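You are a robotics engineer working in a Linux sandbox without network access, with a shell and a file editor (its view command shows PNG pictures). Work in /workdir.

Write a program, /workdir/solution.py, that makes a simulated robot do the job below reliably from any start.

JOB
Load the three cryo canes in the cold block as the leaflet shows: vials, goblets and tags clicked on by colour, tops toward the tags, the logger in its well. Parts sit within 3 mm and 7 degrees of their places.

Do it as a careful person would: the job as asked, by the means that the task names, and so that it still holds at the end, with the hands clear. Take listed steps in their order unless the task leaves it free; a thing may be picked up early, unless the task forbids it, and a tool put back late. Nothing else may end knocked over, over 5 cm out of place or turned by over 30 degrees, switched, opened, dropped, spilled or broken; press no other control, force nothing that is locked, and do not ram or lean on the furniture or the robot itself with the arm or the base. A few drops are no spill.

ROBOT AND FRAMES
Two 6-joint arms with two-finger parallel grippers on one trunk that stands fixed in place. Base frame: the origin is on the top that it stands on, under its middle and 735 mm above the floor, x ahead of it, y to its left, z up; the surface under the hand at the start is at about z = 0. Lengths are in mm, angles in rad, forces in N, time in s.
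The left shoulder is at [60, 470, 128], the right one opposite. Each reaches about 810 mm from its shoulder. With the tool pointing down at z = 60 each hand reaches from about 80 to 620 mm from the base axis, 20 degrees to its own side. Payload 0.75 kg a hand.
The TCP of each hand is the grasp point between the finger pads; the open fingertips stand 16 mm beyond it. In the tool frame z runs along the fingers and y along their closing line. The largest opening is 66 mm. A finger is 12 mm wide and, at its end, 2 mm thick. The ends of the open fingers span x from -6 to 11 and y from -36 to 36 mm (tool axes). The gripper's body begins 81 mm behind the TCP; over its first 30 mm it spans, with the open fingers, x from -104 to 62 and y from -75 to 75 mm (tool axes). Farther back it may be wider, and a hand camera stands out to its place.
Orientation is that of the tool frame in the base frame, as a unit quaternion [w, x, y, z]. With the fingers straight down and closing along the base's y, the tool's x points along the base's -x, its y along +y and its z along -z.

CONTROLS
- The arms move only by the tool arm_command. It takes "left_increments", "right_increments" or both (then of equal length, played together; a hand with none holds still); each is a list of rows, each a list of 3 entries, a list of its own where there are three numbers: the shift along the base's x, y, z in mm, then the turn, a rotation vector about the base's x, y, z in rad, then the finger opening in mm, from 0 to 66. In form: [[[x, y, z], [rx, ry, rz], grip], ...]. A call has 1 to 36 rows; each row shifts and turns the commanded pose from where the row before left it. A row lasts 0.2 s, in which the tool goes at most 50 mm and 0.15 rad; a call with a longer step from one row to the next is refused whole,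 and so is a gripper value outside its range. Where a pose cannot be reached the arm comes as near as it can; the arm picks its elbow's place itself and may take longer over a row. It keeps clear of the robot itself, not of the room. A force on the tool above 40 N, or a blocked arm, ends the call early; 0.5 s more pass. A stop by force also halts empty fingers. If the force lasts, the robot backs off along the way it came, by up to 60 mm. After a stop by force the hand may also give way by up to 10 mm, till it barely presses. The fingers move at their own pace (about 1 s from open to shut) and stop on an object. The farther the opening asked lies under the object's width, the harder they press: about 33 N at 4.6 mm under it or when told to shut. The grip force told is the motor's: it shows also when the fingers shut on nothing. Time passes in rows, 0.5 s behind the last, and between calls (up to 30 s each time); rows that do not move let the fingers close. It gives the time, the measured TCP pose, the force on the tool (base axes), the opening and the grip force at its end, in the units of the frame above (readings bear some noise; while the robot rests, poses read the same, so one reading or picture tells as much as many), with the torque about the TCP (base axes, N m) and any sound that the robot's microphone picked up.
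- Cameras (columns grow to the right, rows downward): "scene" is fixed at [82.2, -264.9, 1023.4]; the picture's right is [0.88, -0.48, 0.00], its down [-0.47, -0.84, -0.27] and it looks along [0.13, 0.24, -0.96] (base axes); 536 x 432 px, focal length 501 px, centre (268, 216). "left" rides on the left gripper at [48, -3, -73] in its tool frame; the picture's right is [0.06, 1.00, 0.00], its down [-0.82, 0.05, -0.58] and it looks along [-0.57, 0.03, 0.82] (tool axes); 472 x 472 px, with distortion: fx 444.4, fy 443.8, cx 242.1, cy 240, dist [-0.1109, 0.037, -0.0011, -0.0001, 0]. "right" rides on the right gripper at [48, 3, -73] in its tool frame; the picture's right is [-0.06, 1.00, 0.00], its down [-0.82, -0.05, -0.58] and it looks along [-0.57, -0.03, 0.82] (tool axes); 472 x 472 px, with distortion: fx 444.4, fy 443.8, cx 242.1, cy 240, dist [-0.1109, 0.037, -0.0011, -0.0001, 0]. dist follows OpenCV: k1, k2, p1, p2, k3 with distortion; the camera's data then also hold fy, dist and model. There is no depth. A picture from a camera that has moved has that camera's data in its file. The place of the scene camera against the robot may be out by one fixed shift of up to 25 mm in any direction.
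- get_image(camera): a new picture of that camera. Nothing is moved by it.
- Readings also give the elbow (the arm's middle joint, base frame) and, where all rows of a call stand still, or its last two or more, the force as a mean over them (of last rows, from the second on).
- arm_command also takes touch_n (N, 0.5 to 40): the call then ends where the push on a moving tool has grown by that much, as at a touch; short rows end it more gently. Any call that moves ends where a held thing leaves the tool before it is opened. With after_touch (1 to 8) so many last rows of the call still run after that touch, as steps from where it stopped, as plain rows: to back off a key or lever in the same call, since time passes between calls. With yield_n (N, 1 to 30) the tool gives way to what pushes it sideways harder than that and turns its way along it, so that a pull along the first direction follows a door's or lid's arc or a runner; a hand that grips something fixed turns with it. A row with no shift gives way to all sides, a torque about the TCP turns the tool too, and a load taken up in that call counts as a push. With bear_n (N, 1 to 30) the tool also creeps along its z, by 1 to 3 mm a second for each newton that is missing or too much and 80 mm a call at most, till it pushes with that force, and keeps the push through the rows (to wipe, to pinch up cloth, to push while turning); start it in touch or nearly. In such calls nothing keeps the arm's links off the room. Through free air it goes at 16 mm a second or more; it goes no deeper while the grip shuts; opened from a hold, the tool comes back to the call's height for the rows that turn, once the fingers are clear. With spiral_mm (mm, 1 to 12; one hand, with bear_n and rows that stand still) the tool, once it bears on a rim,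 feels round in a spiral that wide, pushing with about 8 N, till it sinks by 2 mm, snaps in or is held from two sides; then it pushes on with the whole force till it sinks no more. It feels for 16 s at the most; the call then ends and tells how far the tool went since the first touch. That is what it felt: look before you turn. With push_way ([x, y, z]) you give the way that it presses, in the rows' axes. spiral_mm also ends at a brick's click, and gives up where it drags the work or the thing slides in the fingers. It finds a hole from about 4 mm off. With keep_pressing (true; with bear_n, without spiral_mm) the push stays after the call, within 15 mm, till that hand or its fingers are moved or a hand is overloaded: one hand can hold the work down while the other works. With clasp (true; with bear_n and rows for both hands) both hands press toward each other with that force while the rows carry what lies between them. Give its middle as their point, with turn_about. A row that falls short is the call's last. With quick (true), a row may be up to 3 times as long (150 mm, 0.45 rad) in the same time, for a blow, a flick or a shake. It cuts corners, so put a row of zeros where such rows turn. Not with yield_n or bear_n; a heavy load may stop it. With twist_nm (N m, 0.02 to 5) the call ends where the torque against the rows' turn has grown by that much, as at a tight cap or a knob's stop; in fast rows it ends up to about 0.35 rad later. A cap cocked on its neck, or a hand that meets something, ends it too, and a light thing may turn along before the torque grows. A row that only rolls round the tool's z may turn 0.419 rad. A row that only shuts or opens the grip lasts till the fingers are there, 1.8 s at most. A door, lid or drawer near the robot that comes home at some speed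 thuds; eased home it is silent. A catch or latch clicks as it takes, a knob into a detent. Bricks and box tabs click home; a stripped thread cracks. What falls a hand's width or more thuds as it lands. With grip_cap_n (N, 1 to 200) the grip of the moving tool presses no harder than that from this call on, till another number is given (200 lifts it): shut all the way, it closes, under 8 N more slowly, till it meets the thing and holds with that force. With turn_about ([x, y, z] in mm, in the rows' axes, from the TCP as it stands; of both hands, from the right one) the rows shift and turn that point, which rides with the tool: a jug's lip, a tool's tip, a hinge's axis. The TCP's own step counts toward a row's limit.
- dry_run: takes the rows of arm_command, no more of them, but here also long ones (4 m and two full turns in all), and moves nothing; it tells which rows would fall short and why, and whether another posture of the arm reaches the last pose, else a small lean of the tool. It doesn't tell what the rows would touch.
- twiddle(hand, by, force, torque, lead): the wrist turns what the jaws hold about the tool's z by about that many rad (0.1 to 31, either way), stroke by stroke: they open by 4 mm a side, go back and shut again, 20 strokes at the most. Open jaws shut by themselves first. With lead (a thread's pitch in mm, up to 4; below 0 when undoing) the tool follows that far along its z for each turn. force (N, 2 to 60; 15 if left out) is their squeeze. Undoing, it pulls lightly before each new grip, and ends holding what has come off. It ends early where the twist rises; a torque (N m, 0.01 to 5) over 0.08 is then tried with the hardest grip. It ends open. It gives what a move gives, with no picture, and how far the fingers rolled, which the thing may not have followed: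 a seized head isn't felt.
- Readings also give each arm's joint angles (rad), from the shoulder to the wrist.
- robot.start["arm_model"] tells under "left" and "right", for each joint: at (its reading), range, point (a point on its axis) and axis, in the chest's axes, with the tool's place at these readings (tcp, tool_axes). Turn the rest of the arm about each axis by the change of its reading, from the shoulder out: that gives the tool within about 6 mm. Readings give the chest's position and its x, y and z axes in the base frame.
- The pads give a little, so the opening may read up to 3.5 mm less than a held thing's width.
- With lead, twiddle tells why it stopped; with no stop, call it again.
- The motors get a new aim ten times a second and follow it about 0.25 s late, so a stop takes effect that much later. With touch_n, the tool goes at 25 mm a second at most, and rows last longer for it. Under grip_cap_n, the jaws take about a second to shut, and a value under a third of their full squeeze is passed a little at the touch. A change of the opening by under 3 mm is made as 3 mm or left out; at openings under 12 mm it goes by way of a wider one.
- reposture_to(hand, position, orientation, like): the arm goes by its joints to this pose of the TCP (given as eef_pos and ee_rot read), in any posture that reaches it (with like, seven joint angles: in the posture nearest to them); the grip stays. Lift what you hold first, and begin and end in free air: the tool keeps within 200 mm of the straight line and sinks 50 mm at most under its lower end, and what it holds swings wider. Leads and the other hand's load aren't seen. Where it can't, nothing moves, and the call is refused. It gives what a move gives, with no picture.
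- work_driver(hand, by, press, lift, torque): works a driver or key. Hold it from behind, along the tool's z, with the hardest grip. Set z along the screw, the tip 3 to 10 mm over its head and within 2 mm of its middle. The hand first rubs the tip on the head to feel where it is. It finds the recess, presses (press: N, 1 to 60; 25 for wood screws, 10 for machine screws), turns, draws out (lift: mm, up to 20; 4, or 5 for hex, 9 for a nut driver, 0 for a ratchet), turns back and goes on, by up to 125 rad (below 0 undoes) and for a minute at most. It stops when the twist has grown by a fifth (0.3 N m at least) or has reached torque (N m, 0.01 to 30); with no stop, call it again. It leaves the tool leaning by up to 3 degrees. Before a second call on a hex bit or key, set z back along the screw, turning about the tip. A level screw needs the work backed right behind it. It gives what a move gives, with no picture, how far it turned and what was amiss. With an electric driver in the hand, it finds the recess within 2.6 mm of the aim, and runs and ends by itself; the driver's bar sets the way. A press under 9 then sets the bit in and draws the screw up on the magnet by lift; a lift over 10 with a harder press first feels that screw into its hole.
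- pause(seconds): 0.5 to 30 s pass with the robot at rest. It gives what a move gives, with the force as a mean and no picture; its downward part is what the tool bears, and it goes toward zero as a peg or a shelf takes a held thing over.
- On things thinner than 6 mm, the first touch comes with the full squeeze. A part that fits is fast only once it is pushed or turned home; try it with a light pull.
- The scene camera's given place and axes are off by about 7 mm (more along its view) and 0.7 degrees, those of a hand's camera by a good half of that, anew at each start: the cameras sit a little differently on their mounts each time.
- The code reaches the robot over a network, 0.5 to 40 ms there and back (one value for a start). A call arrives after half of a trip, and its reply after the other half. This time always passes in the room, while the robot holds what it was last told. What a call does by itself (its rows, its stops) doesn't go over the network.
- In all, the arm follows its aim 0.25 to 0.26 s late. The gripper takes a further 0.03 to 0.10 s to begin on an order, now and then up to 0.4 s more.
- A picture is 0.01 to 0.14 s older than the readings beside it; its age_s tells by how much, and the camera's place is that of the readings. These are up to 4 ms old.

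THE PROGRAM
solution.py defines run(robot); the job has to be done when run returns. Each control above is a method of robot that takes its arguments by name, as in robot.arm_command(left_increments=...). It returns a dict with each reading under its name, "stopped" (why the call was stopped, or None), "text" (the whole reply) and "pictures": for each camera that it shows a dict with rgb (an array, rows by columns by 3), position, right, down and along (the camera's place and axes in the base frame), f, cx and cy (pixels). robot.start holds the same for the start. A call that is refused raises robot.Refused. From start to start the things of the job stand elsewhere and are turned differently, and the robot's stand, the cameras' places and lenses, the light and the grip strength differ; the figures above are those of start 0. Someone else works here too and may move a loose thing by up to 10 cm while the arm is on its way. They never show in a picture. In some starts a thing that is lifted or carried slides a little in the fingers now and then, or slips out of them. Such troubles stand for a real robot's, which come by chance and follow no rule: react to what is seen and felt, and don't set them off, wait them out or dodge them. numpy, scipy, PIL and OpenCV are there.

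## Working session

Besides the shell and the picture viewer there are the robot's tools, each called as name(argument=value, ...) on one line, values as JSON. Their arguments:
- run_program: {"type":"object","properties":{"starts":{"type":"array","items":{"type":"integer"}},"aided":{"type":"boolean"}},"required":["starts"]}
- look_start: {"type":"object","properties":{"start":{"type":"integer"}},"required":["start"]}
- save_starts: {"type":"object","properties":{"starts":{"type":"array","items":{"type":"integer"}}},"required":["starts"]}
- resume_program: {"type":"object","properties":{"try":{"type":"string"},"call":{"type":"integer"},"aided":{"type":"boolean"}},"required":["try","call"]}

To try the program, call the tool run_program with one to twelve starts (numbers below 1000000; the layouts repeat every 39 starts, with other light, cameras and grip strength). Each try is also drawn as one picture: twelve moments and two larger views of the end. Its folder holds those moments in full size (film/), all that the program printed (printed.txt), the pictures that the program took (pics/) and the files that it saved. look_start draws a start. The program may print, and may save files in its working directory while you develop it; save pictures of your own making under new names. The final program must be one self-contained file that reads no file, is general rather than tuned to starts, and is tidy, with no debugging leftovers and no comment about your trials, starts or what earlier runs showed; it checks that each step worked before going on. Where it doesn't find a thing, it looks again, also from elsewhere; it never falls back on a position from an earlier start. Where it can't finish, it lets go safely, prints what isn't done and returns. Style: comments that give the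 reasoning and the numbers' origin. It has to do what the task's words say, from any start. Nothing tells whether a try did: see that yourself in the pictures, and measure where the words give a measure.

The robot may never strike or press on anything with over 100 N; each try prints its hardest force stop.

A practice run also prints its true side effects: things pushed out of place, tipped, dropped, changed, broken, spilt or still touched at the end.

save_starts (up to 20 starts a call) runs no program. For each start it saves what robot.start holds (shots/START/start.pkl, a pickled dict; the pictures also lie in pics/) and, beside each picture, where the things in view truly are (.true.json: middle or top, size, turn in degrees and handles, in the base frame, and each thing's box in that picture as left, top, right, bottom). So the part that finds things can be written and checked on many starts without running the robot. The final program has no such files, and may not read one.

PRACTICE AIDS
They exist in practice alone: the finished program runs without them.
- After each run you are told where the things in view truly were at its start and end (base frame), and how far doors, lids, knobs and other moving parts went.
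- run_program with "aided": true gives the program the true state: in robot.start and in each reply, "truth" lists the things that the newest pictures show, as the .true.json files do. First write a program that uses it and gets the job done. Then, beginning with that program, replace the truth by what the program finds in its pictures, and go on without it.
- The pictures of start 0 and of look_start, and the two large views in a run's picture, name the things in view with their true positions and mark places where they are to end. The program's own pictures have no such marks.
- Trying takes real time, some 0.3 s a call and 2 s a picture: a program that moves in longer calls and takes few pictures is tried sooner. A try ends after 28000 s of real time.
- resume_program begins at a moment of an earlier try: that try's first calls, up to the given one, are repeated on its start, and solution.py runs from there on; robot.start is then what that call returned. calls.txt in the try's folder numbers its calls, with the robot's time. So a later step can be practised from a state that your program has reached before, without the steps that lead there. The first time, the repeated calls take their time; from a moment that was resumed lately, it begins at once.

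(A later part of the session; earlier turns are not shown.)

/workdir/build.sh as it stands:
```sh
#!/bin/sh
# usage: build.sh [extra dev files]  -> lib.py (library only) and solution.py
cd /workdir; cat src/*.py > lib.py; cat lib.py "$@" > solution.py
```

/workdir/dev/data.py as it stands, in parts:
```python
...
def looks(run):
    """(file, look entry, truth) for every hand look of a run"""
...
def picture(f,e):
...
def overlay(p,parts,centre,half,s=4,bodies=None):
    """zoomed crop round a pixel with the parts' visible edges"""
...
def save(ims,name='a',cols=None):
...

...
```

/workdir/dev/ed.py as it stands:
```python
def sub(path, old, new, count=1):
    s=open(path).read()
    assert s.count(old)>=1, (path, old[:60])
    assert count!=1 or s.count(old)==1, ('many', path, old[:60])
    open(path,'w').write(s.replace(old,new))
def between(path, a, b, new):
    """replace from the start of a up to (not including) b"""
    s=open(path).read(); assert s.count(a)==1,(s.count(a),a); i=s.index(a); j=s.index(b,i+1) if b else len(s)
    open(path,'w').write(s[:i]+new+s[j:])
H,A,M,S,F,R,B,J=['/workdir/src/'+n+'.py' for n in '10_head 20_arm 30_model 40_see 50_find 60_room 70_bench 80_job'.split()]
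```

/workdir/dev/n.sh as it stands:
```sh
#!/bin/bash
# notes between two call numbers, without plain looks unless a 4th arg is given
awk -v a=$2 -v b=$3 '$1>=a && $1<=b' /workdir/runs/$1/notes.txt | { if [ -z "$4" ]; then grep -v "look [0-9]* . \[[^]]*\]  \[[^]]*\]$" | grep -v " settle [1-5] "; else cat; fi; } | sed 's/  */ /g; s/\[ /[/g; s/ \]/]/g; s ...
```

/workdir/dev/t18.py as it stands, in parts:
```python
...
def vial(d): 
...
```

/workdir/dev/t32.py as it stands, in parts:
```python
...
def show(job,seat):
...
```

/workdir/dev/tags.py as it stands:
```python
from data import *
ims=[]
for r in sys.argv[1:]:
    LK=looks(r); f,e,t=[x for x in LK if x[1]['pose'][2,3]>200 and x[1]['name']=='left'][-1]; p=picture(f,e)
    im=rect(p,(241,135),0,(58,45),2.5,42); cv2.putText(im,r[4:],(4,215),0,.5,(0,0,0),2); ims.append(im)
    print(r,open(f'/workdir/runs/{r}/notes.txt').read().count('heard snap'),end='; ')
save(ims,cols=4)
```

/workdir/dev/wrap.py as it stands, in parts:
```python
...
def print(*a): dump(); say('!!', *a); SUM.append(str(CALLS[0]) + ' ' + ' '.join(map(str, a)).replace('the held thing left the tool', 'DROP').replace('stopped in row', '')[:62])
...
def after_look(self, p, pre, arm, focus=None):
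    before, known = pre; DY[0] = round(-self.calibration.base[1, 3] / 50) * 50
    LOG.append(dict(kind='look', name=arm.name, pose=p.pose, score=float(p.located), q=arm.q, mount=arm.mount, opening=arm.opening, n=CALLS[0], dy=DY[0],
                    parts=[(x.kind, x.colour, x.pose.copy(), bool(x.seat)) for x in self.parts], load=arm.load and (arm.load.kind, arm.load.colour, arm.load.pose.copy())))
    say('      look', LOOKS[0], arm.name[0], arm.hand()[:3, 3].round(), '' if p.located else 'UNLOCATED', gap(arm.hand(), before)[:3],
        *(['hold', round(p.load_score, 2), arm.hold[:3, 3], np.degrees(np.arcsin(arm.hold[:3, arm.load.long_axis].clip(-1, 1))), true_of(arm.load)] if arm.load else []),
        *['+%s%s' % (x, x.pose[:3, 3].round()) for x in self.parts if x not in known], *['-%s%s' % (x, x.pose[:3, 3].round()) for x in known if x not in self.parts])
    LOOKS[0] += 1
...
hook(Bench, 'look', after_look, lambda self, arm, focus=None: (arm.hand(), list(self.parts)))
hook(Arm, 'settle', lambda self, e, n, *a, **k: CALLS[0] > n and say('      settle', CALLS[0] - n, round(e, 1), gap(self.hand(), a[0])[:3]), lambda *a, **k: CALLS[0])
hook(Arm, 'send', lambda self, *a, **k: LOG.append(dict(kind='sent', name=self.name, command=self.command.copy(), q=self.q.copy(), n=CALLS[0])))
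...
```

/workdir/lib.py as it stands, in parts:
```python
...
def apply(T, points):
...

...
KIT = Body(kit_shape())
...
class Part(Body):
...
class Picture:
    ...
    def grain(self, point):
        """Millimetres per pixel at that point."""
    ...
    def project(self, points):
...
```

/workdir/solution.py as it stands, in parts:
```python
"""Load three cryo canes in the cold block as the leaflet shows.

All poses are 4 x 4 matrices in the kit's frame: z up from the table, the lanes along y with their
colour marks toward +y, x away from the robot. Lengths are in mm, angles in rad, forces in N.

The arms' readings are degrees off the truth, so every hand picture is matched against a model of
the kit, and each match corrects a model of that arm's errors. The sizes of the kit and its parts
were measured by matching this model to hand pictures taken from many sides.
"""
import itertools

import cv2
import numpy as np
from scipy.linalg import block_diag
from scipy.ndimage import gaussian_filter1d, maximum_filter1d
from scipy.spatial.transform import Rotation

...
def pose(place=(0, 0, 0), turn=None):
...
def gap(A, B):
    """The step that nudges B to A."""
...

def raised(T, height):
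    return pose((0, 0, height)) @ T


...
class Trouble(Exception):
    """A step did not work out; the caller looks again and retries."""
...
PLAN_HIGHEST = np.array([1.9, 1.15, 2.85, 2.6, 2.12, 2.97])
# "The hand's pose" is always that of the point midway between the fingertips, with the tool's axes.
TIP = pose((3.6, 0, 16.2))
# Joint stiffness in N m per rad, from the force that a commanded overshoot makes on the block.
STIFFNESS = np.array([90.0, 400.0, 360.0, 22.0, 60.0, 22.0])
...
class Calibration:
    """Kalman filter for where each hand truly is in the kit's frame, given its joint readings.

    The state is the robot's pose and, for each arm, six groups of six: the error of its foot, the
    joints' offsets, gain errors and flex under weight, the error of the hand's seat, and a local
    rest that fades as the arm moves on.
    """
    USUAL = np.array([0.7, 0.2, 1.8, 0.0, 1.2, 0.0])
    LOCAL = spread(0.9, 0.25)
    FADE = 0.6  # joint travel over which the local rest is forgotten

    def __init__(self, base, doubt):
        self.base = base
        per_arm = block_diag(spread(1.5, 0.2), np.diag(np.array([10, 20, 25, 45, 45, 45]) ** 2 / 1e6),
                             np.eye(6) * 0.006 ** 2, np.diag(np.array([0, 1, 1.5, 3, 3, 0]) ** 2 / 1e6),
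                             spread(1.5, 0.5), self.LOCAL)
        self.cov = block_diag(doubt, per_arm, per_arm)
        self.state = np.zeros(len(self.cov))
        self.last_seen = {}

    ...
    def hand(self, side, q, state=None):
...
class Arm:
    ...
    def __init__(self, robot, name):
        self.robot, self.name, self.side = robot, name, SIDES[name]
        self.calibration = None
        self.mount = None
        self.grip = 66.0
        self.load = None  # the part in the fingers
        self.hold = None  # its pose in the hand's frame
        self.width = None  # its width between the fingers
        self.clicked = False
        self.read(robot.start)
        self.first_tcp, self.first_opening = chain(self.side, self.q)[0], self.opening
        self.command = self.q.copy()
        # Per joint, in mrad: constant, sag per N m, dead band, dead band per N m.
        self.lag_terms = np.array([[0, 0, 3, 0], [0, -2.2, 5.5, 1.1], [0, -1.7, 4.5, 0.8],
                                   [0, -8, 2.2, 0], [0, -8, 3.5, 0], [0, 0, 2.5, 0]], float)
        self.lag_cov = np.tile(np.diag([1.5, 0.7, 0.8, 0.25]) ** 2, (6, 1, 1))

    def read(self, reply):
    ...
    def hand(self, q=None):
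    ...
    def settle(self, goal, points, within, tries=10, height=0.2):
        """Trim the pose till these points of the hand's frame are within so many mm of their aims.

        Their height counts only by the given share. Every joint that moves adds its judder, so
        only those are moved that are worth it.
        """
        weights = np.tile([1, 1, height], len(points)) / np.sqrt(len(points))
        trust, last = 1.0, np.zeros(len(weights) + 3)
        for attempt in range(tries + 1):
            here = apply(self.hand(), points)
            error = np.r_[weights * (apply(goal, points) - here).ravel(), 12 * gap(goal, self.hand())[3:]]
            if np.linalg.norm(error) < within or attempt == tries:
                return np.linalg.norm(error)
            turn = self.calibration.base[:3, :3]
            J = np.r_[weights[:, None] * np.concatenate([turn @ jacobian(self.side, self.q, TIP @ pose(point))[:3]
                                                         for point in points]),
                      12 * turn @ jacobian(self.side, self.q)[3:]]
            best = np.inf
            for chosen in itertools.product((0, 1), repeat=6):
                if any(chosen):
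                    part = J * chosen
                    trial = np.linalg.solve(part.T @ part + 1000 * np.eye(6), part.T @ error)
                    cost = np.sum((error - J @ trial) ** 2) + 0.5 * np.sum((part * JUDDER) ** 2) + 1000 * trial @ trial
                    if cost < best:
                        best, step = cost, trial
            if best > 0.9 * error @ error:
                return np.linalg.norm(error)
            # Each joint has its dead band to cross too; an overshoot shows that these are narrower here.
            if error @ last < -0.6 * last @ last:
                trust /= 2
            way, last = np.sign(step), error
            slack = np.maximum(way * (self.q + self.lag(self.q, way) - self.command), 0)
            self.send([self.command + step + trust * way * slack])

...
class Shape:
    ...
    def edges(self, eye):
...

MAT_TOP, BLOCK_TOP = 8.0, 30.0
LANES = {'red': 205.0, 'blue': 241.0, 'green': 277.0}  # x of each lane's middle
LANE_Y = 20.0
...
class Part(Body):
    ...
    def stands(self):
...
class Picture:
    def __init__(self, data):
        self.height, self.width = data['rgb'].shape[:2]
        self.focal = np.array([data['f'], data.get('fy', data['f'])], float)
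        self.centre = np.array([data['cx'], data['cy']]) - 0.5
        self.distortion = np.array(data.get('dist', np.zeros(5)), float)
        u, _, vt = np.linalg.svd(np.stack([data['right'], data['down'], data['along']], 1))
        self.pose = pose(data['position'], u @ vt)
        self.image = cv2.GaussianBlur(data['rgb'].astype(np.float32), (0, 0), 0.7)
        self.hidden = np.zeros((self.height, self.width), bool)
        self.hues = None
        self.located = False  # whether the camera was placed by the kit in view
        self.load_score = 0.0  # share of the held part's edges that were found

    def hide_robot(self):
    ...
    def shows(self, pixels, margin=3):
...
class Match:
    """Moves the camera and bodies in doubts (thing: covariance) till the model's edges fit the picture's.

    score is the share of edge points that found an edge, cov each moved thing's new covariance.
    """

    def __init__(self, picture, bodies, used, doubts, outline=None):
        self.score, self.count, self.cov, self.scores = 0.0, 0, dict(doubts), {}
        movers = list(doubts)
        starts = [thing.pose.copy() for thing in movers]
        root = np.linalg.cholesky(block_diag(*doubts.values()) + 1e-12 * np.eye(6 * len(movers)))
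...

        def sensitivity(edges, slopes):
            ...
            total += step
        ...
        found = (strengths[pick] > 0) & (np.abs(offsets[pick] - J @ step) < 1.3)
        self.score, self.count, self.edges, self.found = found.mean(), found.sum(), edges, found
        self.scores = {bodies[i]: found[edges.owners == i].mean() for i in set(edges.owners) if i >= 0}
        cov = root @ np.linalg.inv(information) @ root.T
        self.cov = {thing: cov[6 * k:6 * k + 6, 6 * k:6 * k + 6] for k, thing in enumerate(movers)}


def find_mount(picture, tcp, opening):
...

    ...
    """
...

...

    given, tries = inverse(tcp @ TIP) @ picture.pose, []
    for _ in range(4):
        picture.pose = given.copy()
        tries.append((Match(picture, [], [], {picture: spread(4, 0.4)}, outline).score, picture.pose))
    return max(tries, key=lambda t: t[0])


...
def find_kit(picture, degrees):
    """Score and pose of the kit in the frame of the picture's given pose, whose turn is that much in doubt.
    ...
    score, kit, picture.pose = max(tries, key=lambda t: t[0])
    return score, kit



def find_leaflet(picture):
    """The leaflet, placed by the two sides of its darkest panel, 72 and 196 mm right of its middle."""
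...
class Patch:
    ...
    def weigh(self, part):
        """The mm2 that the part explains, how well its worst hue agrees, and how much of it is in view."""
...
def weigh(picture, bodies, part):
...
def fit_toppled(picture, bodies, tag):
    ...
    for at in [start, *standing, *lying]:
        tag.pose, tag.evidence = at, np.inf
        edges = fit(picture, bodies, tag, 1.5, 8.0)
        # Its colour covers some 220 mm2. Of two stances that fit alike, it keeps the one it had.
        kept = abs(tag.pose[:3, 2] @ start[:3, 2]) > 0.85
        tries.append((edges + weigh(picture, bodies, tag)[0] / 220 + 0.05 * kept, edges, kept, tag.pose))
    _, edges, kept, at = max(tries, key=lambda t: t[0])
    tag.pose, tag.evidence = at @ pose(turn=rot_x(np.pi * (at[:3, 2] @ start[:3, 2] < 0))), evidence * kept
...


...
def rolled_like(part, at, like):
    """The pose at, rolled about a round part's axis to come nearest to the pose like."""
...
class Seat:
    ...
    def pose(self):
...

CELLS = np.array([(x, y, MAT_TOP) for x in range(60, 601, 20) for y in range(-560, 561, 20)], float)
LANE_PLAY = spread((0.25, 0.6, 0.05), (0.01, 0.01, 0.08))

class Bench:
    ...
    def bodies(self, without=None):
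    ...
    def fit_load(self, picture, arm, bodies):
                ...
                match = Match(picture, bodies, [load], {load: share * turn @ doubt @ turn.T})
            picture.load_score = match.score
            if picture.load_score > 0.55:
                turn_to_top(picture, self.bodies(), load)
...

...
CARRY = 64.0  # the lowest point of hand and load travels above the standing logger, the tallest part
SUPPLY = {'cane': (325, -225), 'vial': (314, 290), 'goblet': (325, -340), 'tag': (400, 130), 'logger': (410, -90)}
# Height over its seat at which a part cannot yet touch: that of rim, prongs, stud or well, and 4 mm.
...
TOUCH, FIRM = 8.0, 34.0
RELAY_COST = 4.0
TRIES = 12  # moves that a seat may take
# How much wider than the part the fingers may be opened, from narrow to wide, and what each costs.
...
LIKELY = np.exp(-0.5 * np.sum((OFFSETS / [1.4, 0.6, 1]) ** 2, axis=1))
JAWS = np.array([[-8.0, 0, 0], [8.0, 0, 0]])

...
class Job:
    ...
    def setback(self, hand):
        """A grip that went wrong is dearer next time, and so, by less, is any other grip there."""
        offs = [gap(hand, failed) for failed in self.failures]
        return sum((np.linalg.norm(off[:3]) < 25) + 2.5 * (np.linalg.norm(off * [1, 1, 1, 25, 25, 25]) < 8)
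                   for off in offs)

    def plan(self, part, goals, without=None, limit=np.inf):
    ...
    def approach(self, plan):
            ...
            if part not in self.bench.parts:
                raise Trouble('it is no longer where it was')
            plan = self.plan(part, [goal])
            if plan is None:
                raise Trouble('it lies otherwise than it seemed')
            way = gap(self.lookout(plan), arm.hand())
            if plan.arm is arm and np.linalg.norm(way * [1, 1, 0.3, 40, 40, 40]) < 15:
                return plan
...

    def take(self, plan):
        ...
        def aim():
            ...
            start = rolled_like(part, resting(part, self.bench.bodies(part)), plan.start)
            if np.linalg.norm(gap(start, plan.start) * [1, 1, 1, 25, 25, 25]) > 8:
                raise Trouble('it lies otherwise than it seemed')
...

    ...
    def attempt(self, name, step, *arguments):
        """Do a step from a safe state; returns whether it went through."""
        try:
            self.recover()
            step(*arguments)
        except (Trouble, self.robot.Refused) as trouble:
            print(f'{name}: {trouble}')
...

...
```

run_program(starts=[109,110,111,112,114,116], aided=true)

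```text
start 109: the program ran to its end; ended at 601 s after 417 calls; force stops 0; side effects: none; picture: runs/025_start109/film.png
truly, at the start (base frame, mm): red cane middle [325.0, -225.0, 22.0], turned 180.0 degrees; blue cane middle [325.0, -265.0, 22.0], turned 180.0 degrees; green cane middle [325.0, -185.0, 22.0], turned 180.0 degrees; temperature logger middle [430.0, -10.0, 31.0], turned -156.0 degrees; red vial middle [230.0, 235.0, 14.0], turned -90.0 degrees; red vial middle [272.0, 315.0, 14.0], turned 90.0 degrees; red vial middle [314.0, 235.0, 14.0], turned -90.0 degrees; red vial middle [376.0, 364.0, 14.0], turned -163.0 degrees; red vial middle [398.0, 315.0, 14.0], turned -90.0 degrees; blue vial middle [229.0, 376.0, 14.0], turned -105.0 degrees; blue vial middle [272.0, 235.0, 14.0], turned -90.0 degrees; blue vial middle [302.0, 373.0, 14.0], turned 78.0 degrees; blue vial middle [356.0, 235.0, 14.0], turned 90.0 degrees; blue vial middle [523.0, 298.0, 6.0], turned -87.0 degrees; straw goblet middle [257.0, -315.0, 14.0], turned 180.0 degrees; straw goblet middle [397.0, -315.0, 14.0], turned 180.0 degrees
truly, at the end (base frame, mm): red cane middle [205.0, 19.0, 36.0], turned -90.0 degrees; blue cane middle [241.0, 20.0, 36.0], turned -90.0 degrees; green cane middle [277.0, 19.0, 36.0], turned -90.0 degrees; temperature logger middle [307.0, -105.0, 53.0], turned 15.0 degrees; red vial middle [205.0, 117.0, 38.0], turned -90.0 degrees; red vial middle [272.0, 315.0, 14.0], turned 90.0 degrees; red vial middle [314.0, 235.0, 14.0], turned -90.0 degrees; red vial middle [376.0, 365.0, 14.0], turned -163.0 degrees; red vial middle [398.0, 315.0, 14.0], turned -90.0 degrees; blue vial middle [228.0, 376.0, 14.0],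 turned -105.0 degrees; blue vial middle [241.0, 118.0, 38.0], turned -90.0 degrees; blue vial middle [301.0, 373.0, 14.0], turned 78.0 degrees; blue vial middle [356.0, 235.0, 14.0], turned 90.0 degrees; blue vial middle [523.0, 298.0, 6.0], turned -87.0 degrees; straw goblet middle [257.0, -315.0, 14.0], turned 180.0 degrees; straw goblet middle [397.0, -315.0, 14.0], turned 180.0 degrees
real 659 cpu 66 calls 417 ['181 red tag: DROP injected', '194 red tag tamped True', '208 blue tag: DROP injected', '254 green tag: DROP injected', '258 green tag: it is not in its place', '350 logger: it is no longer where it was', '376 logger: DROP injected']

start 110: the program ran to its end; ended at 598 s after 406 calls; force stops 0; side effects: none; picture: runs/025_start110/film.png
truly, at the start (base frame, mm): red cane middle [325.0, -225.0, 22.0], turned 180.0 degrees; blue cane middle [325.0, -265.0, 22.0], turned 180.0 degrees; green cane middle [325.0, -185.0, 22.0], turned 180.0 degrees; temperature logger middle [433.0, -149.0, 31.0], turned -146.0 degrees; red vial middle [177.0, 215.0, 14.0], turned -51.0 degrees; red vial middle [272.0, 315.0, 14.0], turned 90.0 degrees; red vial middle [314.0, 235.0, 14.0], turned -90.0 degrees; red vial middle [356.0, 315.0, 14.0], turned -90.0 degrees; red vial middle [443.0, 353.0, 14.0], turned -32.0 degrees; blue vial middle [205.0, 305.0, 14.0], turned 82.0 degrees; blue vial middle [272.0, 235.0, 14.0], turned -90.0 degrees; blue vial middle [314.0, 315.0, 14.0], turned -90.0 degrees; blue vial middle [356.0, 235.0, 14.0], turned 90.0 degrees; blue vial middle [398.0, 235.0, 14.0], turned -90.0 degrees; straw goblet middle [257.0, -315.0, 14.0], turned -180.0 degrees; straw goblet middle [417.0, -340.0, 14.0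], turned -12.0 degrees
truly, at the end (base frame, mm): red cane middle [205.0, 19.0, 36.0], turned -90.0 degrees; blue cane middle [241.0, 21.0, 36.0], turned -90.0 degrees; green cane middle [277.0, 19.0, 36.0], turned -90.0 degrees; temperature logger middle [308.0, -105.0, 53.0], turned 93.0 degrees; red vial middle [205.0, 117.0, 38.0], turned -90.0 degrees; red vial middle [272.0, 315.0, 14.0], turned 90.0 degrees; red vial middle [314.0, 235.0, 14.0], turned -90.0 degrees; red vial middle [356.0, 315.0, 14.0], turned -90.0 degrees; red vial middle [443.0, 353.0, 14.0], turned -32.0 degrees; blue vial middle [205.0, 305.0, 14.0], turned 82.0 degrees; blue vial middle [241.0, 119.0, 38.0], turned -90.0 degrees; blue vial middle [314.0, 315.0, 14.0], turned -90.0 degrees; blue vial middle [356.0, 235.0, 14.0], turned 90.0 degrees; blue vial middle [398.0, 235.0, 14.0], turned -90.0 degrees; straw goblet middle [257.0, -315.0, 14.0], turned -180.0 degrees; straw goblet middle [417.0, -340.0, 14.0], turned -12.0 degrees
real 653 cpu 71 calls 406 ['179 red tag: it is no longer where it was', '183 red tag: it is no longer where it was', '208 red tag: DROP injected', '222 red tag tamped True', '237 blue tag: DROP injected', '312 green tag: DROP injected', '359 logger: DROP injected', '370 logger: it is no longer where it was']

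start 111: the program ran to its end; ended at 546 s after 396 calls; force stops 0; side effects: none; picture: runs/025_start111/film.png
truly, at the start (base frame, mm): red cane middle [325.0, -325.0, 22.0], turned 180.0 degrees; blue cane middle [325.0, -365.0, 22.0], turned 180.0 degrees; green cane middle [325.0, -285.0, 22.0], turned 180.0 degrees; temperature logger middle [373.0, -229.0, 31.0], turned 61.0 degrees; red vial middle [230.0, 135.0, 14.0], turned -90.0 degrees; red vial middle [281.0, 266.0, 14.0], turned 168.0 degrees; red vial middle [314.0, 135.0, 14.0], turned -90.0 degrees; red vial middle [348.0, 298.0, 14.0], turned -140.0 degrees; red vial middle [514.0, 250.0, 6.0], turned 115.0 degrees; blue vial middle [232.0, 296.0, 14.0], turned -101.0 degrees; blue vial middle [272.0, 135.0, 14.0], turned -90.0 degrees; blue vial middle [314.0, 215.0, 14.0], turned -90.0 degrees; blue vial middle [383.0, 190.0, 14.0], turned -51.0 degrees; blue vial middle [436.0, 117.0, 14.0], turned -50.0 degrees; straw goblet middle [282.0, -463.0, 14.0], turned 87.0 degrees; straw goblet middle [419.0, -414.0, 14.0], turned 177.0 degrees
truly, at the end (base frame, mm): red cane middle [205.0, -80.0, 36.0], turned -90.0 degrees; blue cane middle [241.0, -79.0, 36.0], turned -90.0 degrees; green cane middle [277.0, -79.0, 36.0], turned -90.0 degrees; temperature logger middle [308.0, -205.0, 53.0], turned -124.0 degrees; red vial middle [205.0, 18.0, 38.0], turned -90.0 degrees; red vial middle [281.0, 266.0, 14.0], turned 168.0 degrees; red vial middle [314.0, 135.0, 14.0], turned -90.0 degrees; red vial middle [348.0, 298.0, 14.0], turned -140.0 degrees; red vial middle [514.0, 250.0, 6.0], turned 115.0 degrees; blue vial middle [232.0, 296.0, 14.0], turned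 -101.0 degrees; blue vial middle [241.0, 19.0, 38.0], turned -90.0 degrees; blue vial middle [314.0, 215.0, 14.0], turned -90.0 degrees; blue vial middle [383.0, 190.0, 14.0], turned -51.0 degrees; blue vial middle [436.0, 117.0, 14.0], turned -50.0 degrees; straw goblet middle [282.0, -463.0, 14.0], turned 87.0 degrees; straw goblet middle [419.0, -414.0, 14.0], turned 177.0 degrees
real 614 cpu 59 calls 396 ['180 red tag: DROP injected', '184 red tag: it is not in its place', '195 red tag: it lies otherwise than it seemed', '261 blue tag: DROP injected', '308 green tag: DROP injected', '356 logger: DROP injected']

start 112: the program ran to its end; ended at 679 s after 440 calls; force stops 0; side effects: none; picture: runs/025_start112/film.png
truly, at the start (base frame, mm): red cane middle [325.0, -225.0, 22.0], turned 180.0 degrees; blue cane middle [325.0, -265.0, 22.0], turned 180.0 degrees; green cane middle [325.0, -185.0, 22.0], turned 180.0 degrees; temperature logger middle [406.0, -130.0, 31.0], turned 114.0 degrees; red vial middle [202.0, 220.0, 14.0], turned -153.0 degrees; red vial middle [272.0, 315.0, 14.0], turned 90.0 degrees; red vial middle [314.0, 235.0, 14.0], turned -90.0 degrees; red vial middle [356.0, 315.0, 14.0], turned -90.0 degrees; red vial middle [457.0, 309.0, 14.0], turned 86.0 degrees; blue vial middle [230.0, 315.0, 14.0], turned -90.0 degrees; blue vial middle [272.0, 235.0, 14.0], turned -90.0 degrees; blue vial middle [314.0, 315.0, 14.0], turned -90.0 degrees; blue vial middle [356.0, 235.0, 14.0], turned 90.0 degrees; blue vial middle [425.0, 186.0, 14.0], turned -180.0 degrees; straw goblet middle [291.0, -375.0, 13.0], turned 101.0 degrees; straw goblet middle [397.0, -315.0, 14.0], turned 180.0 degrees
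truly, at the end (base frame, mm): red cane middle [204.0, 20.0, 36.0], turned -90.0 degrees; blue cane middle [241.0, 21.0, 36.0], turned -90.0 degrees; green cane middle [277.0, 19.0, 36.0], turned -90.0 degrees; temperature logger middle [308.0, -104.0, 53.0], turned -21.0 degrees; red vial middle [204.0, 118.0, 38.0], turned -90.0 degrees; red vial middle [272.0, 315.0, 14.0], turned 90.0 degrees; red vial middle [314.0, 235.0, 14.0], turned -90.0 degrees; red vial middle [356.0, 315.0, 14.0], turned -90.0 degrees; red vial middle [457.0, 309.0, 14.0], turned 86.0 degrees; blue vial middle [230.0, 315.0, 14.0], turned -90.0 degrees; blue vial middle [241.0, 119.0, 38.0], turned -90.0 degrees; blue vial middle [314.0, 315.0, 14.0], turned -90.0 degrees; blue vial middle [356.0, 235.0, 14.0], turned 90.0 degrees; blue vial middle [425.0, 186.0, 14.0], turned -180.0 degrees; straw goblet middle [291.0, -375.0, 13.0], turned 101.0 degrees; straw goblet middle [397.0, -315.0, 14.0], turned 180.0 degrees
real 718 cpu 78 calls 440 ['186 red tag: DROP injected', '192 red tag: it lies otherwise than it seemed', '262 blue tag: DROP injected', '325 green tag: it is no longer where it was', '345 green tag: DROP injected', '395 logger: DROP injected', '427 logger: the left arm fell short']

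start 114: the program ran to its end; ended at 673 s after 446 calls; force stops 0; side effects: none; picture: runs/025_start114/film.png
truly, at the start (base frame, mm): red cane middle [325.0, -225.0, 22.0], turned 180.0 degrees; blue cane middle [325.0, -265.0, 22.0], turned 180.0 degrees; green cane middle [325.0, -185.0, 22.0], turned 180.0 degrees; temperature logger middle [396.0, -50.0, 31.0], turned -57.0 degrees; red vial middle [230.0, 235.0, 14.0], turned -90.0 degrees; red vial middle [272.0, 315.0, 14.0], turned 90.0 degrees; red vial middle [314.0, 235.0, 14.0], turned -90.0 degrees; red vial middle [356.0, 315.0, 14.0], turned -90.0 degrees; red vial middle [517.0, 305.0, 6.0], turned -141.0 degrees; blue vial middle [220.0, 360.0, 14.0], turned 159.0 degrees; blue vial middle [272.0, 235.0, 14.0], turned -90.0 degrees; blue vial middle [295.0, 368.0, 14.0], turned -163.0 degrees; blue vial middle [356.0, 235.0, 14.0], turned 90.0 degrees; blue vial middle [447.0, 250.0, 14.0], turned 151.0 degrees; straw goblet middle [173.0, -339.0, 14.0], turned 159.0 degrees; straw goblet middle [416.0, -315.0, 14.0], turned 0.0 degrees
truly, at the end (base frame, mm): red cane middle [205.0, 19.0, 36.0], turned -90.0 degrees; blue cane middle [240.0, 20.0, 36.0], turned -90.0 degrees; green cane middle [277.0, 19.0, 36.0], turned -90.0 degrees; temperature logger middle [308.0, -106.0, 53.0], turned 3.0 degrees; red vial middle [205.0, 117.0, 38.0], turned -90.0 degrees; red vial middle [272.0, 315.0, 14.0], turned 90.0 degrees; red vial middle [314.0, 235.0, 14.0], turned -90.0 degrees; red vial middle [356.0, 315.0, 14.0], turned -90.0 degrees; red vial middle [517.0, 305.0, 6.0], turned -141.0 degrees; blue vial middle [220.0, 360.0, 14.0], turned 159.0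 degrees; blue vial middle [240.0, 118.0, 38.0], turned -90.0 degrees; blue vial middle [295.0, 368.0, 14.0], turned -163.0 degrees; blue vial middle [356.0, 235.0, 14.0], turned 90.0 degrees; blue vial middle [447.0, 250.0, 14.0], turned 151.0 degrees; straw goblet middle [173.0, -339.0, 14.0], turned 159.0 degrees; straw goblet middle [416.0, -315.0, 14.0], turned 0.0 degrees
real 759 cpu 91 calls 446 ['184 red tag: DROP injected', '227 blue tag: DROP injected', '302 green tag: DROP injected', '306 green tag: it is not in its place', '392 logger: DROP injected', '396 logger: it is not in its place', '406 logger: it is no longer where it was']

start 116: the program ran to its end; ended at 883 s after 506 calls; force stops 0; side effects: none; picture: runs/025_start116/film.png
truly, at the start (base frame, mm): red cane middle [325.0, -225.0, 22.0], turned 180.0 degrees; blue cane middle [325.0, -265.0, 22.0], turned 180.0 degrees; green cane middle [325.0, -185.0, 22.0], turned 180.0 degrees; temperature logger middle [372.0, -3.0, 31.0], turned -83.0 degrees; red vial middle [188.0, 217.0, 14.0], turned 91.0 degrees; red vial middle [284.0, 415.0, 6.0], turned 5.0 degrees; red vial middle [314.0, 235.0, 14.0], turned -90.0 degrees; red vial middle [374.0, 376.0, 14.0], turned -144.0 degrees; red vial middle [460.0, 304.0, 14.0], turned 36.0 degrees; blue vial middle [200.0, 366.0, 14.0], turned 43.0 degrees; blue vial middle [272.0, 235.0, 14.0], turned -90.0 degrees; blue vial middle [314.0, 315.0, 14.0], turned -90.0 degrees; blue vial middle [356.0, 235.0, 14.0], turned 90.0 degrees; blue vial middle [461.0, 224.0, 14.0], turned 67.0 degrees; straw goblet middle [397.0, -315.0, 14.0], turned 180.0 degrees; red tag middle [347.0, 93.0, 15.0], turned 161.0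 degrees
truly, at the end (base frame, mm): red cane middle [205.0, 21.0, 36.0], turned -90.0 degrees; blue cane middle [241.0, 21.0, 36.0], turned -90.0 degrees; green cane middle [276.0, 20.0, 36.0], turned -90.0 degrees; temperature logger middle [308.0, -105.0, 53.0], turned 110.0 degrees; red vial middle [205.0, 119.0, 38.0], turned -90.0 degrees; red vial middle [284.0, 415.0, 6.0], turned 5.0 degrees; red vial middle [314.0, 235.0, 14.0], turned -90.0 degrees; red vial middle [374.0, 376.0, 14.0], turned -144.0 degrees; red vial middle [460.0, 304.0, 14.0], turned 35.0 degrees; blue vial middle [200.0, 366.0, 14.0], turned 43.0 degrees; blue vial middle [241.0, 119.0, 38.0], turned -90.0 degrees; blue vial middle [314.0, 315.0, 14.0], turned -90.0 degrees; blue vial middle [356.0, 235.0, 14.0], turned 90.0 degrees; blue vial middle [461.0, 225.0, 14.0], turned 67.0 degrees; straw goblet middle [257.0, -314.0, 14.0], turned 180.0 degrees; straw goblet middle [397.0, -314.0, 14.0], turned 180.0 degrees
real 948 cpu 138 calls 506 ['176 red tag: DROP injected', '241 blue tag: DROP injected', '245 blue tag: it is not in its place', '252 blue tag: it lies otherwise than it seemed', '265 blue tag: it could not be made out', '269 blue tag: it lies otherwise than it seemed', '276 blue tag: it lies otherwise than it seemed', '286 blue tag: it could not be made out', '298 blue tag: it could not be made out', '311 blue tag: it could not be made out', '376 green tag: DROP injected', '432 logger: DROP injected']
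```

```bash
cd /workdir/dev; export OMP_NUM_THREADS=1 OPENBLAS_NUM_THREADS=1; python tags.py 025_start{109,110,111,112,114,116}; cp ../v/a.png ../v/b.png; echo; W=140 ./n.sh 025_start116 241 350 | grep -E "==|!!|hold" | head -24; W=200 ./n.sh 025_start112 396 432 | tail -9; python - <<'E'
from data import *
L=looks('025_start116'); ims=[]
for k,(f,e,t) in enumerate(L):
    if 245<e['n']<322:
        for p in e['parts']:
            if p[0]=='tag' and p[1]=='blue':
                pic=picture(f,e); part=Part(*p[:3]); others=[KIT]+[Part(*y[:3]) for y in e['parts'] if y is not p]; start=part.pose
                h=int(18/pic.grain(start[:3,3]))
                im=cv2.resize(overlay(pic,[part],pic.project(start[:3,3]),(h,h),max(1,round(75/h)),others+[part]),(150,150),interpolation=cv2.INTER_AREA)
                a,b=(pic.project(apply(part.pose,[[0,0,0],[0,0,12]]))-pic.project(start[:3,3]))*75/h+75
                cv2.arrowedLine(im,tuple(a.astype(int)),tuple(b.astype(int)),(0,255,255),1); cv2.putText(im,f'{k} {e["n"]}',(2,12),0,.4,(255,255,255),1); ims.append(im)
                print(k,start[:3,3].round(),start[:3,2].round(1),end='; ')
save(ims,cols=8)
E
```

```text
025_start109 5; 025_start110 5; 025_start111 5; 025_start112 5; 025_start114 5; 025_start116 5; 
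241 !! blue tag: DROP injected
245 !! blue tag: it is not in its place
249 == blue tag [241. 156.] left from [273. 145. 39.] cost 28.4 RELAY [360. 140. 16.] [1.2 0. 0.] 27 lean [0, 0] t 371 4.5
252 !! blue tag: it lies otherwise than it seemed
254 == blue tag [241. 156.] left from [273. 147. 41.] cost 25.7 RELAY [360. 140. 16.] [2.8 0. 0.4] 29 lean [13, 8] t 384 2.0
265 !! blue tag: it could not be made out
267 == blue tag [241. 156.] left from [273. 147. 39.] cost 21.3 direct [0.8 0. -0.8] 29 lean [45, 45] t 422 2.9
269 !! blue tag: it lies otherwise than it seemed
271 == blue tag [241. 156.] left from [273. 146. 40.] cost 31.6 RELAY [360. 140. 16.] [1.2 0. 0.2] 29 lean [14, 8] t 433 3.6
276 !! blue tag: it lies otherwise than it seemed
278 == blue tag [241. 156.] left from [273. 147. 42.] cost 30.5 RELAY [360. 140. 16.] [-2.6 0. 1.1] 29 lean [11, 23] t 453 2.7
286 !! blue tag: it could not be made out
288 == blue tag [241. 156.] left from [273. 146. 41.] cost 31.8 RELAY [360. 140. 16.] [2.6 0. 1.1] 29 lean [11, 23] t 483 2.9
298 !! blue tag: it could not be made out
300 == blue tag [241. 156.] left from [273. 147. 41.] cost 32.6 RELAY [360. 140. 16.] [2.6 0. 1.1] 29 lean [11, 23] t 520 3.0
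311 !! blue tag: it could not be made out
313 == blue tag [241. 156.] left from [273. 146. 42.] cost 33.9 RELAY [360. 140. 16.] [-2.8 0. 0.4] 29 lean [13, 7] t 564 2.7
326 look 76 l [361. 141. 70.] [0.5 0.5 0.4] hold 0.72 [0. 0. -2.1] [74.6 0.3 15.4] [-0.1 -0. 0.6]
334 == blue tag [241. 156.] left from [359. 139. 16.] cost 19.2 direct [-0.8 0. -0.8] 29 lean [45, 45] t 594 2.7
349 look 80 l [241. 156. 72.] [-0. 0.7 0.2] hold 0.56 [-1.3 -0. -1.3] [43.8 0.1 -46.2] [-0.3 -0.3 0.9]
401 look 82 r [258. -232. 193.] [-0.6 0.1 0.5] +green goblet[291. -375. 12.]
403 look 83 r [369. -124. 153.] [0.2 -0.3 -0.4] +logger[483. 33. 16.]
403 == logger [308. -105.] left from [483. 33. 16.] cost 13.4 direct [-2. 0. 7.] 31 lean [35, 45] t 615 6.2
412 look 85 l [478. 39. 31.] UNLOCATED [-0.1 0. -0.2]
419 look 86 l [305. -110. 96.] [0.3 -0.2 0.1] hold 0.81 [-11.1 0.2 1.2] [58.1 -0.5 -31.9] [0.3 -0.1 0.7]
421 look 87 l [306. -108. 78.] [0. -0.5 -0.3] hold 0.85 [-11.1 0.2 1.3] [58. -0.5 -32.] [0.3 -0. 0.6]
423 look 88 l [306. -109. 77.] [-0.2 0.1 0.3] hold 0.82 [-11.1 0.2 1.3] [58.1 -0.5 -31.9] [-0.1 -0.1 0.7]
425 press 8.0 calls 1 F [2.7 -2.7 11.6] moved [0. -0.2 -0.2] at [307.8 -104.8 52.7]
427 !! logger: the left arm fell short
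53 [273. 145.  39.] [ 1. -0.  0.]; 54 [273. 147.  41.] [ 0.1  0.9 -0.3]; 55 [273. 147.  39.] [ 0.1  1.  -0. ]; 56 [273. 145.  39.] [ 1.  -0.1  0. ]; 57 [273. 145.  41.] [ 0.1  1.  -0.2]; 58 [273. 147.  39.] [ 0.1  1.  -0. ]; 59 [273. 146.  40.] [1.  0.1 0. ]; 60 [273. 146.  42.] [ 0.2  0.9 -0.3]; 61 [273. 147.  42.] [ 0.   0.9 -0.3]; 62 [273. 146.  39.] [ 1.  -0.1  0. ]; 63 [273. 146.  42.] [-0.   0.9 -0.3]; 64 [273. 146.  40.] [ 1. -0.  0.]; 65 [273. 146.  41.] [-0.   0.9 -0.3]; 66 [273. 146.  41.] [ 0.1  0.9 -0.3]; 67 [273. 147.  41.] [ 0.   0.9 -0.3]; 68 [273. 147.  41.] [ 0.1  0.9 -0.3]; 69 [273. 147.  41.] [ 0.1  0.9 -0.3]; 70 [273. 146.  41.] [ 0.   0.9 -0.3]; 71 [273. 146.  42.] [ 0.1  0.9 -0.3]; 72 [273. 146.  41.] [ 0.   0.9 -0.3]; 73 [273. 146.  42.] [ 0.1  0.9 -0.3]; 74 [273. 146.  42.] [ 0.   0.9 -0.3]; 75 [273. 146.  42.] [ 0.   0.9 -0.3]; 
```

View /workdir/v/b.png

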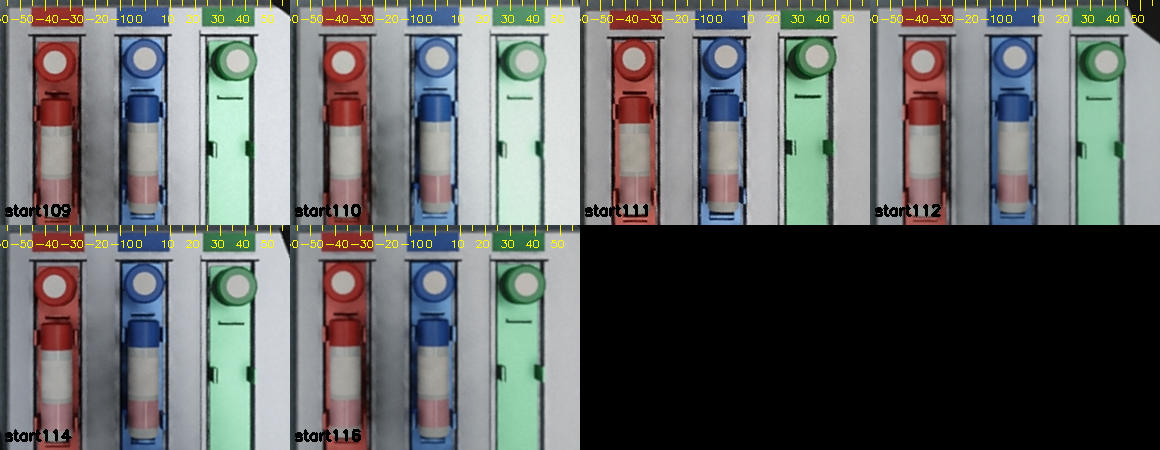

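View /workdir/v/a.png

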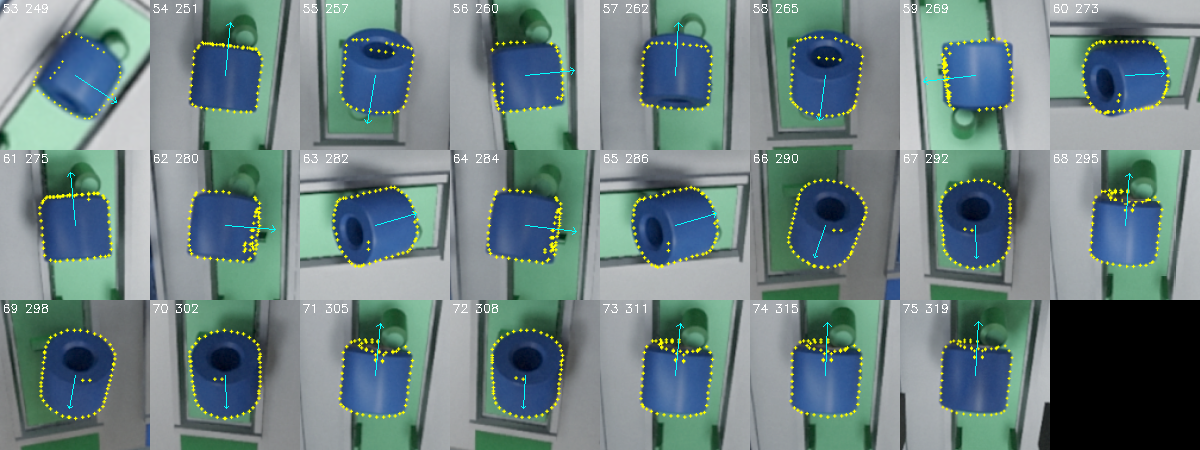

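```bash
cd /workdir; export OMP_NUM_THREADS=1 OPENBLAS_NUM_THREADS=1; PYTHONPATH=dev python - <<'E'
from ed import *
# steadier tag stance, and no endless swapping of equal grips
sub(F,"""        # Its colour covers some 220 mm2. Of two stances that fit alike, it keeps the one it had.
        kept = abs(tag.pose[:3, 2] @ start[:3, 2]) > 0.85
        tries.append((edges + weigh(picture, bodies, tag)[0] / 220 + 0.05 * kept, edges, kept, tag.pose))
""","""        # Its colour covers some 220 mm2. It keeps a stance that fits as well, the more so if an end has been seen.
        kept = abs(tag.pose[:3, 2] @ start[:3, 2]) > 0.85
        merit = edges + weigh(picture, bodies, tag)[0] / 220 + kept * (0.2 if evidence > 2 else 0.05)
        tries.append((merit, edges, kept, tag.pose))
""")
sub(F,"        tag.pose, tag.evidence = at, np.inf\n","        tag.pose, tag.evidence = at, np.inf  # each try is to stay the way round that it is\n")
sub(J,"""        for _ in range(4):
            arm = plan.arm
            arm.grip = 66.0
""","""        for attempt in range(4):
            arm = plan.arm
            arm.grip = 66.0
""")
sub(J,"""                raise Trouble('it is no longer where it was')
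            plan = self.plan(part, [goal])
""","""                raise Trouble('it is no longer where it was')
            # Two grips of equal merit must not take turns for ever.
            if attempt >= 2 and apart(rolled_like(part, part.pose, plan.start), plan.start) < 3:
                return plan
            plan = self.plan(part, [goal])
""")
sub(J,"if np.linalg.norm(gap(start, plan.start) * [1, 1, 1, 25, 25, 25]) > 8:","if apart(start, plan.start) > 8:")
sub(J,"""        offs = [gap(hand, failed) for failed in self.failures]
        return sum((np.linalg.norm(off[:3]) < 25) + 2.5 * (np.linalg.norm(off * [1, 1, 1, 25, 25, 25]) < 8)
                   for off in offs)
""","""        return sum((np.linalg.norm(hand[:3, 3] - failed[:3, 3]) < 25) + 2.5 * (apart(hand, failed) < 8)
                   for failed in self.failures)
""")
sub(H,"def raised(",'''def apart(A, B):
    """How far two poses differ in mm, a turn counting by what it moves the end of a vial."""
    return np.linalg.norm(gap(A, B) * [1, 1, 1, 25, 25, 25])


def raised(''')
# values that nothing reads
sub(S,"        self.load_score = 0.0  # share of the held part's edges that were found\n","")
sub(B,"""            picture.load_score = match.score
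            if picture.load_score > 0.55:""","            if match.score > 0.55:")
sub(S,"self.score, self.count, self.cov, self.scores = 0.0, 0, dict(doubts), {}","self.score, self.count, self.cov = 0.0, 0, dict(doubts)")
sub(S,"""        self.score, self.count, self.edges, self.found = found.mean(), found.sum(), edges, found
        self.scores = {bodies[i]: found[edges.owners == i].mean() for i in set(edges.owners) if i >= 0}
""","        self.score, self.count = found.mean(), found.sum()\n")
sub(S,"score is the share of edge points that found an edge, cov each","score and count are the share and number of edge points that found an edge, cov is each")
sub(A,"""        for attempt in range(tries + 1):
            here""","""        for _ in range(tries):
            here""")
sub(A,"""            if np.linalg.norm(error) < within or attempt == tries:
                return np.linalg.norm(error)
""","""            if np.linalg.norm(error) < within:
                return
""")
sub(A,"""error @ error:
                return np.linalg.norm(error)
""","""error @ error:
                return
""")
sub(S,"    return score, kit\n\n\n\n","    return score, kit\n\n\n")
# reasoning and where the numbers come from
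between(H,'"""Load three','import itertools','''"""Load three cryo canes in the cold block as the leaflet shows.

The steps are the leaflet's: the canes into the lanes of their colours, five red and five blue vials
and two goblets onto them with their tops toward the studs, a tag on each stud, the logger in its well.
Each part is looked for, seen from close by, taken, measured in the fingers, trimmed over its seat by
sight and pressed till it is heard to click. A picture then confirms it. After any trouble the hand is
emptied, and the step begins anew from what the cameras show.

All poses are 4 x 4 matrices in the kit's frame: z up from the table, the lanes along y with their
colour marks toward +y, x away from the robot. Lengths are in mm, angles in rad, forces in N.

The arms' readings are degrees off the truth, so every hand picture is matched against a model of
the kit, and each match corrects a model of that arm's errors. The sizes of the kit and its parts
come from matching this model to hand pictures taken from many sides.
"""
''')
sub(A,"""with the tool's axes.
TIP""","""with the tool's axes.
# The task puts it about 16 mm beyond the TCP and 3 mm toward the camera.
TIP""")
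sub(A,"""    USUAL = np.array([0.7, 0.2, 1.8, 0.0, 1.2, 0.0])
""","""    USUAL = np.array([0.7, 0.2, 1.8, 0.0, 1.2, 0.0])  # a posture over the mat, from which gain errors count
""")
sub(A,"""        self.base = base
        per_arm""","""        self.base = base
        # Together these doubts make the "some millimetres and 2 to 6 degrees" of the task at the hand.
        per_arm""")
sub(A,"""one row each unless a row would be too long.\"\"\"""","""one row each unless it would pass 50 mm or 0.15 rad.\"\"\"""")
sub(A,"        self.mount = None\n","        self.mount = None  # the camera's pose in the hand's frame\n")
sub(A,"        self.clicked = False\n        self.read","        self.clicked = False  # whether a click has been heard since this was last cleared\n        self.read")
sub(B,"""CELLS = np.array""","""# The places that a search has to cover: the mat, and the table round it as far as the hands reach.
CELLS = np.array""")
sub(B,"LANE_PLAY = spread","# A lane is 0.7 mm wider and 1.8 mm longer than its cane.\nLANE_PLAY = spread")
sub(J,"SUPPLY = {","# The chocks, rails and bare stretches of the mat that hold each kind. They only say where a search begins.\nSUPPLY = {")
sub(J,"RELAY_COST = 4.0\n","# Costs rank the ways to move a part; a hand that leans by 16 degrees costs 1.\nRELAY_COST = 4.0  # for laying a part down on the way and taking it anew\n")
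sub(J,"JAWS = np.array([[-8.0, 0, 0], [8.0, 0, 0]])","JAWS = np.array([[-8.0, 0, 0], [8.0, 0, 0]])  # the points by which an empty hand is trimmed")
sub(M,"MAT_TOP, BLOCK_TOP = 8.0, 30.0\n","# The mat, the block, the rails and the chocks are one rigid kit; find_kit() tells where it stands.\nMAT_TOP, BLOCK_TOP = 8.0, 30.0\n")
sub('dev/wrap.py',"round(p.load_score, 2), ","")
sub('dev/wrap.py',"CALLS[0] - n, round(e, 1), gap","CALLS[0] - n, gap")
E
./build.sh; awk 'length>120{print FILENAME": "FNR": "length}' src/*.py; python - <<'E'
import ast,re,collections
src=open('/workdir/solution.py').read(); t=ast.parse(src)
words=collections.Counter(re.findall(r'[A-Za-z_]\w*',re.sub(r'#.*','',src)))
for n in ast.walk(t):
    if isinstance(n,(ast.FunctionDef,ast.ClassDef)) and words[n.name]<2: print('unused def',n.name)
loads={n.attr for n in ast.walk(t) if isinstance(n,ast.Attribute) and isinstance(n.ctx,ast.Load)}
print('attrs never read',{n.attr for n in ast.walk(t) if isinstance(n,ast.Attribute) and isinstance(n.ctx,ast.Store)}-loads)
names={n.id for n in ast.walk(t) if isinstance(n,ast.Name) and isinstance(n.ctx,ast.Load)}
print('names never read',{n.id for n in ast.walk(t) if isinstance(n,ast.Name) and isinstance(n.ctx,ast.Store)}-names-loads)
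for f in ast.walk(t):
    if isinstance(f,ast.FunctionDef):
        L={n.id for n in ast.walk(f) if isinstance(n,ast.Name) and isinstance(n.ctx,ast.Load)}
        S={n.id for n in ast.walk(f) if isinstance(n,ast.Name) and isinstance(n.ctx,ast.Store)}|{a.arg for a in f.args.args}
        if S-L-{'_','self'}: print(f.name,S-L-{'_','self'})
import builtins
defined={n.id for n in ast.walk(t) if isinstance(n,ast.Name) and isinstance(n.ctx,ast.Store)}|{n.name for n in ast.walk(t) if isinstance(n,(ast.FunctionDef,ast.ClassDef,ast.ExceptHandler))}|{n.arg for n in ast.walk(t) if isinstance(n,ast.arg)}|{(n.asname or n.name) for n in ast.walk(t) if isinstance(n,ast.alias)}
print('undefined',names-defined-set(dir(builtins))); print(len(src.split('\n')), '\n\n\n\n' in src)
E
grep -n -i -E "\b(trial|run[s]? |start [0-9]|earlier|debug|open\()" solution.py | grep -v "trials\b\|trial\b" | head
```

```text
src/40_see.py: 201: 121
unused def run
attrs never read set()
names never read {'_'}
undefined set()
2342 True
647:    """Vials, goblets, tags and the logger: z runs along the axis from the middle toward the top."""
```

```bash
cd /workdir; PYTHONPATH=dev python - <<'E'
from ed import *
sub(S,"score and count are the share and number of edge points that found an edge, cov is each moved thing's new covariance.","score and count are the share and number of edge points that found an edge; cov holds the new covariances.")
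sub(J,"""        \"\"\"Do a step from a safe state; returns whether it went through.\"\"\"
""","""        \"\"\"Do a step from a safe state; returns whether it went through.

        A fit that a picture leaves nothing to go by raises ValueError, which a new picture cures.
        \"\"\"
""")
sub(J,"except (Trouble, self.robot.Refused) as trouble:","except (Trouble, self.robot.Refused, ValueError) as trouble:")
import glob
for k,f in enumerate(sorted(glob.glob('/workdir/src/*.py'))):
    s=open(f).read().strip('\n'); open(f,'w').write(('\n\n' if k else '')+s+'\n')
E
./build.sh; awk 'length>120' solution.py; python -c "
s=open('solution.py').read(); print('\n\n\n\n' in s); import solution; print(solution.run)"; rm -rf __pycache__; cp -r src src_bak26; md5sum solution.py
```

```text
False
<function run at 0x7f4f738d31a0>
eab9770f05a8ece3810f4f150152f24c  solution.py
```

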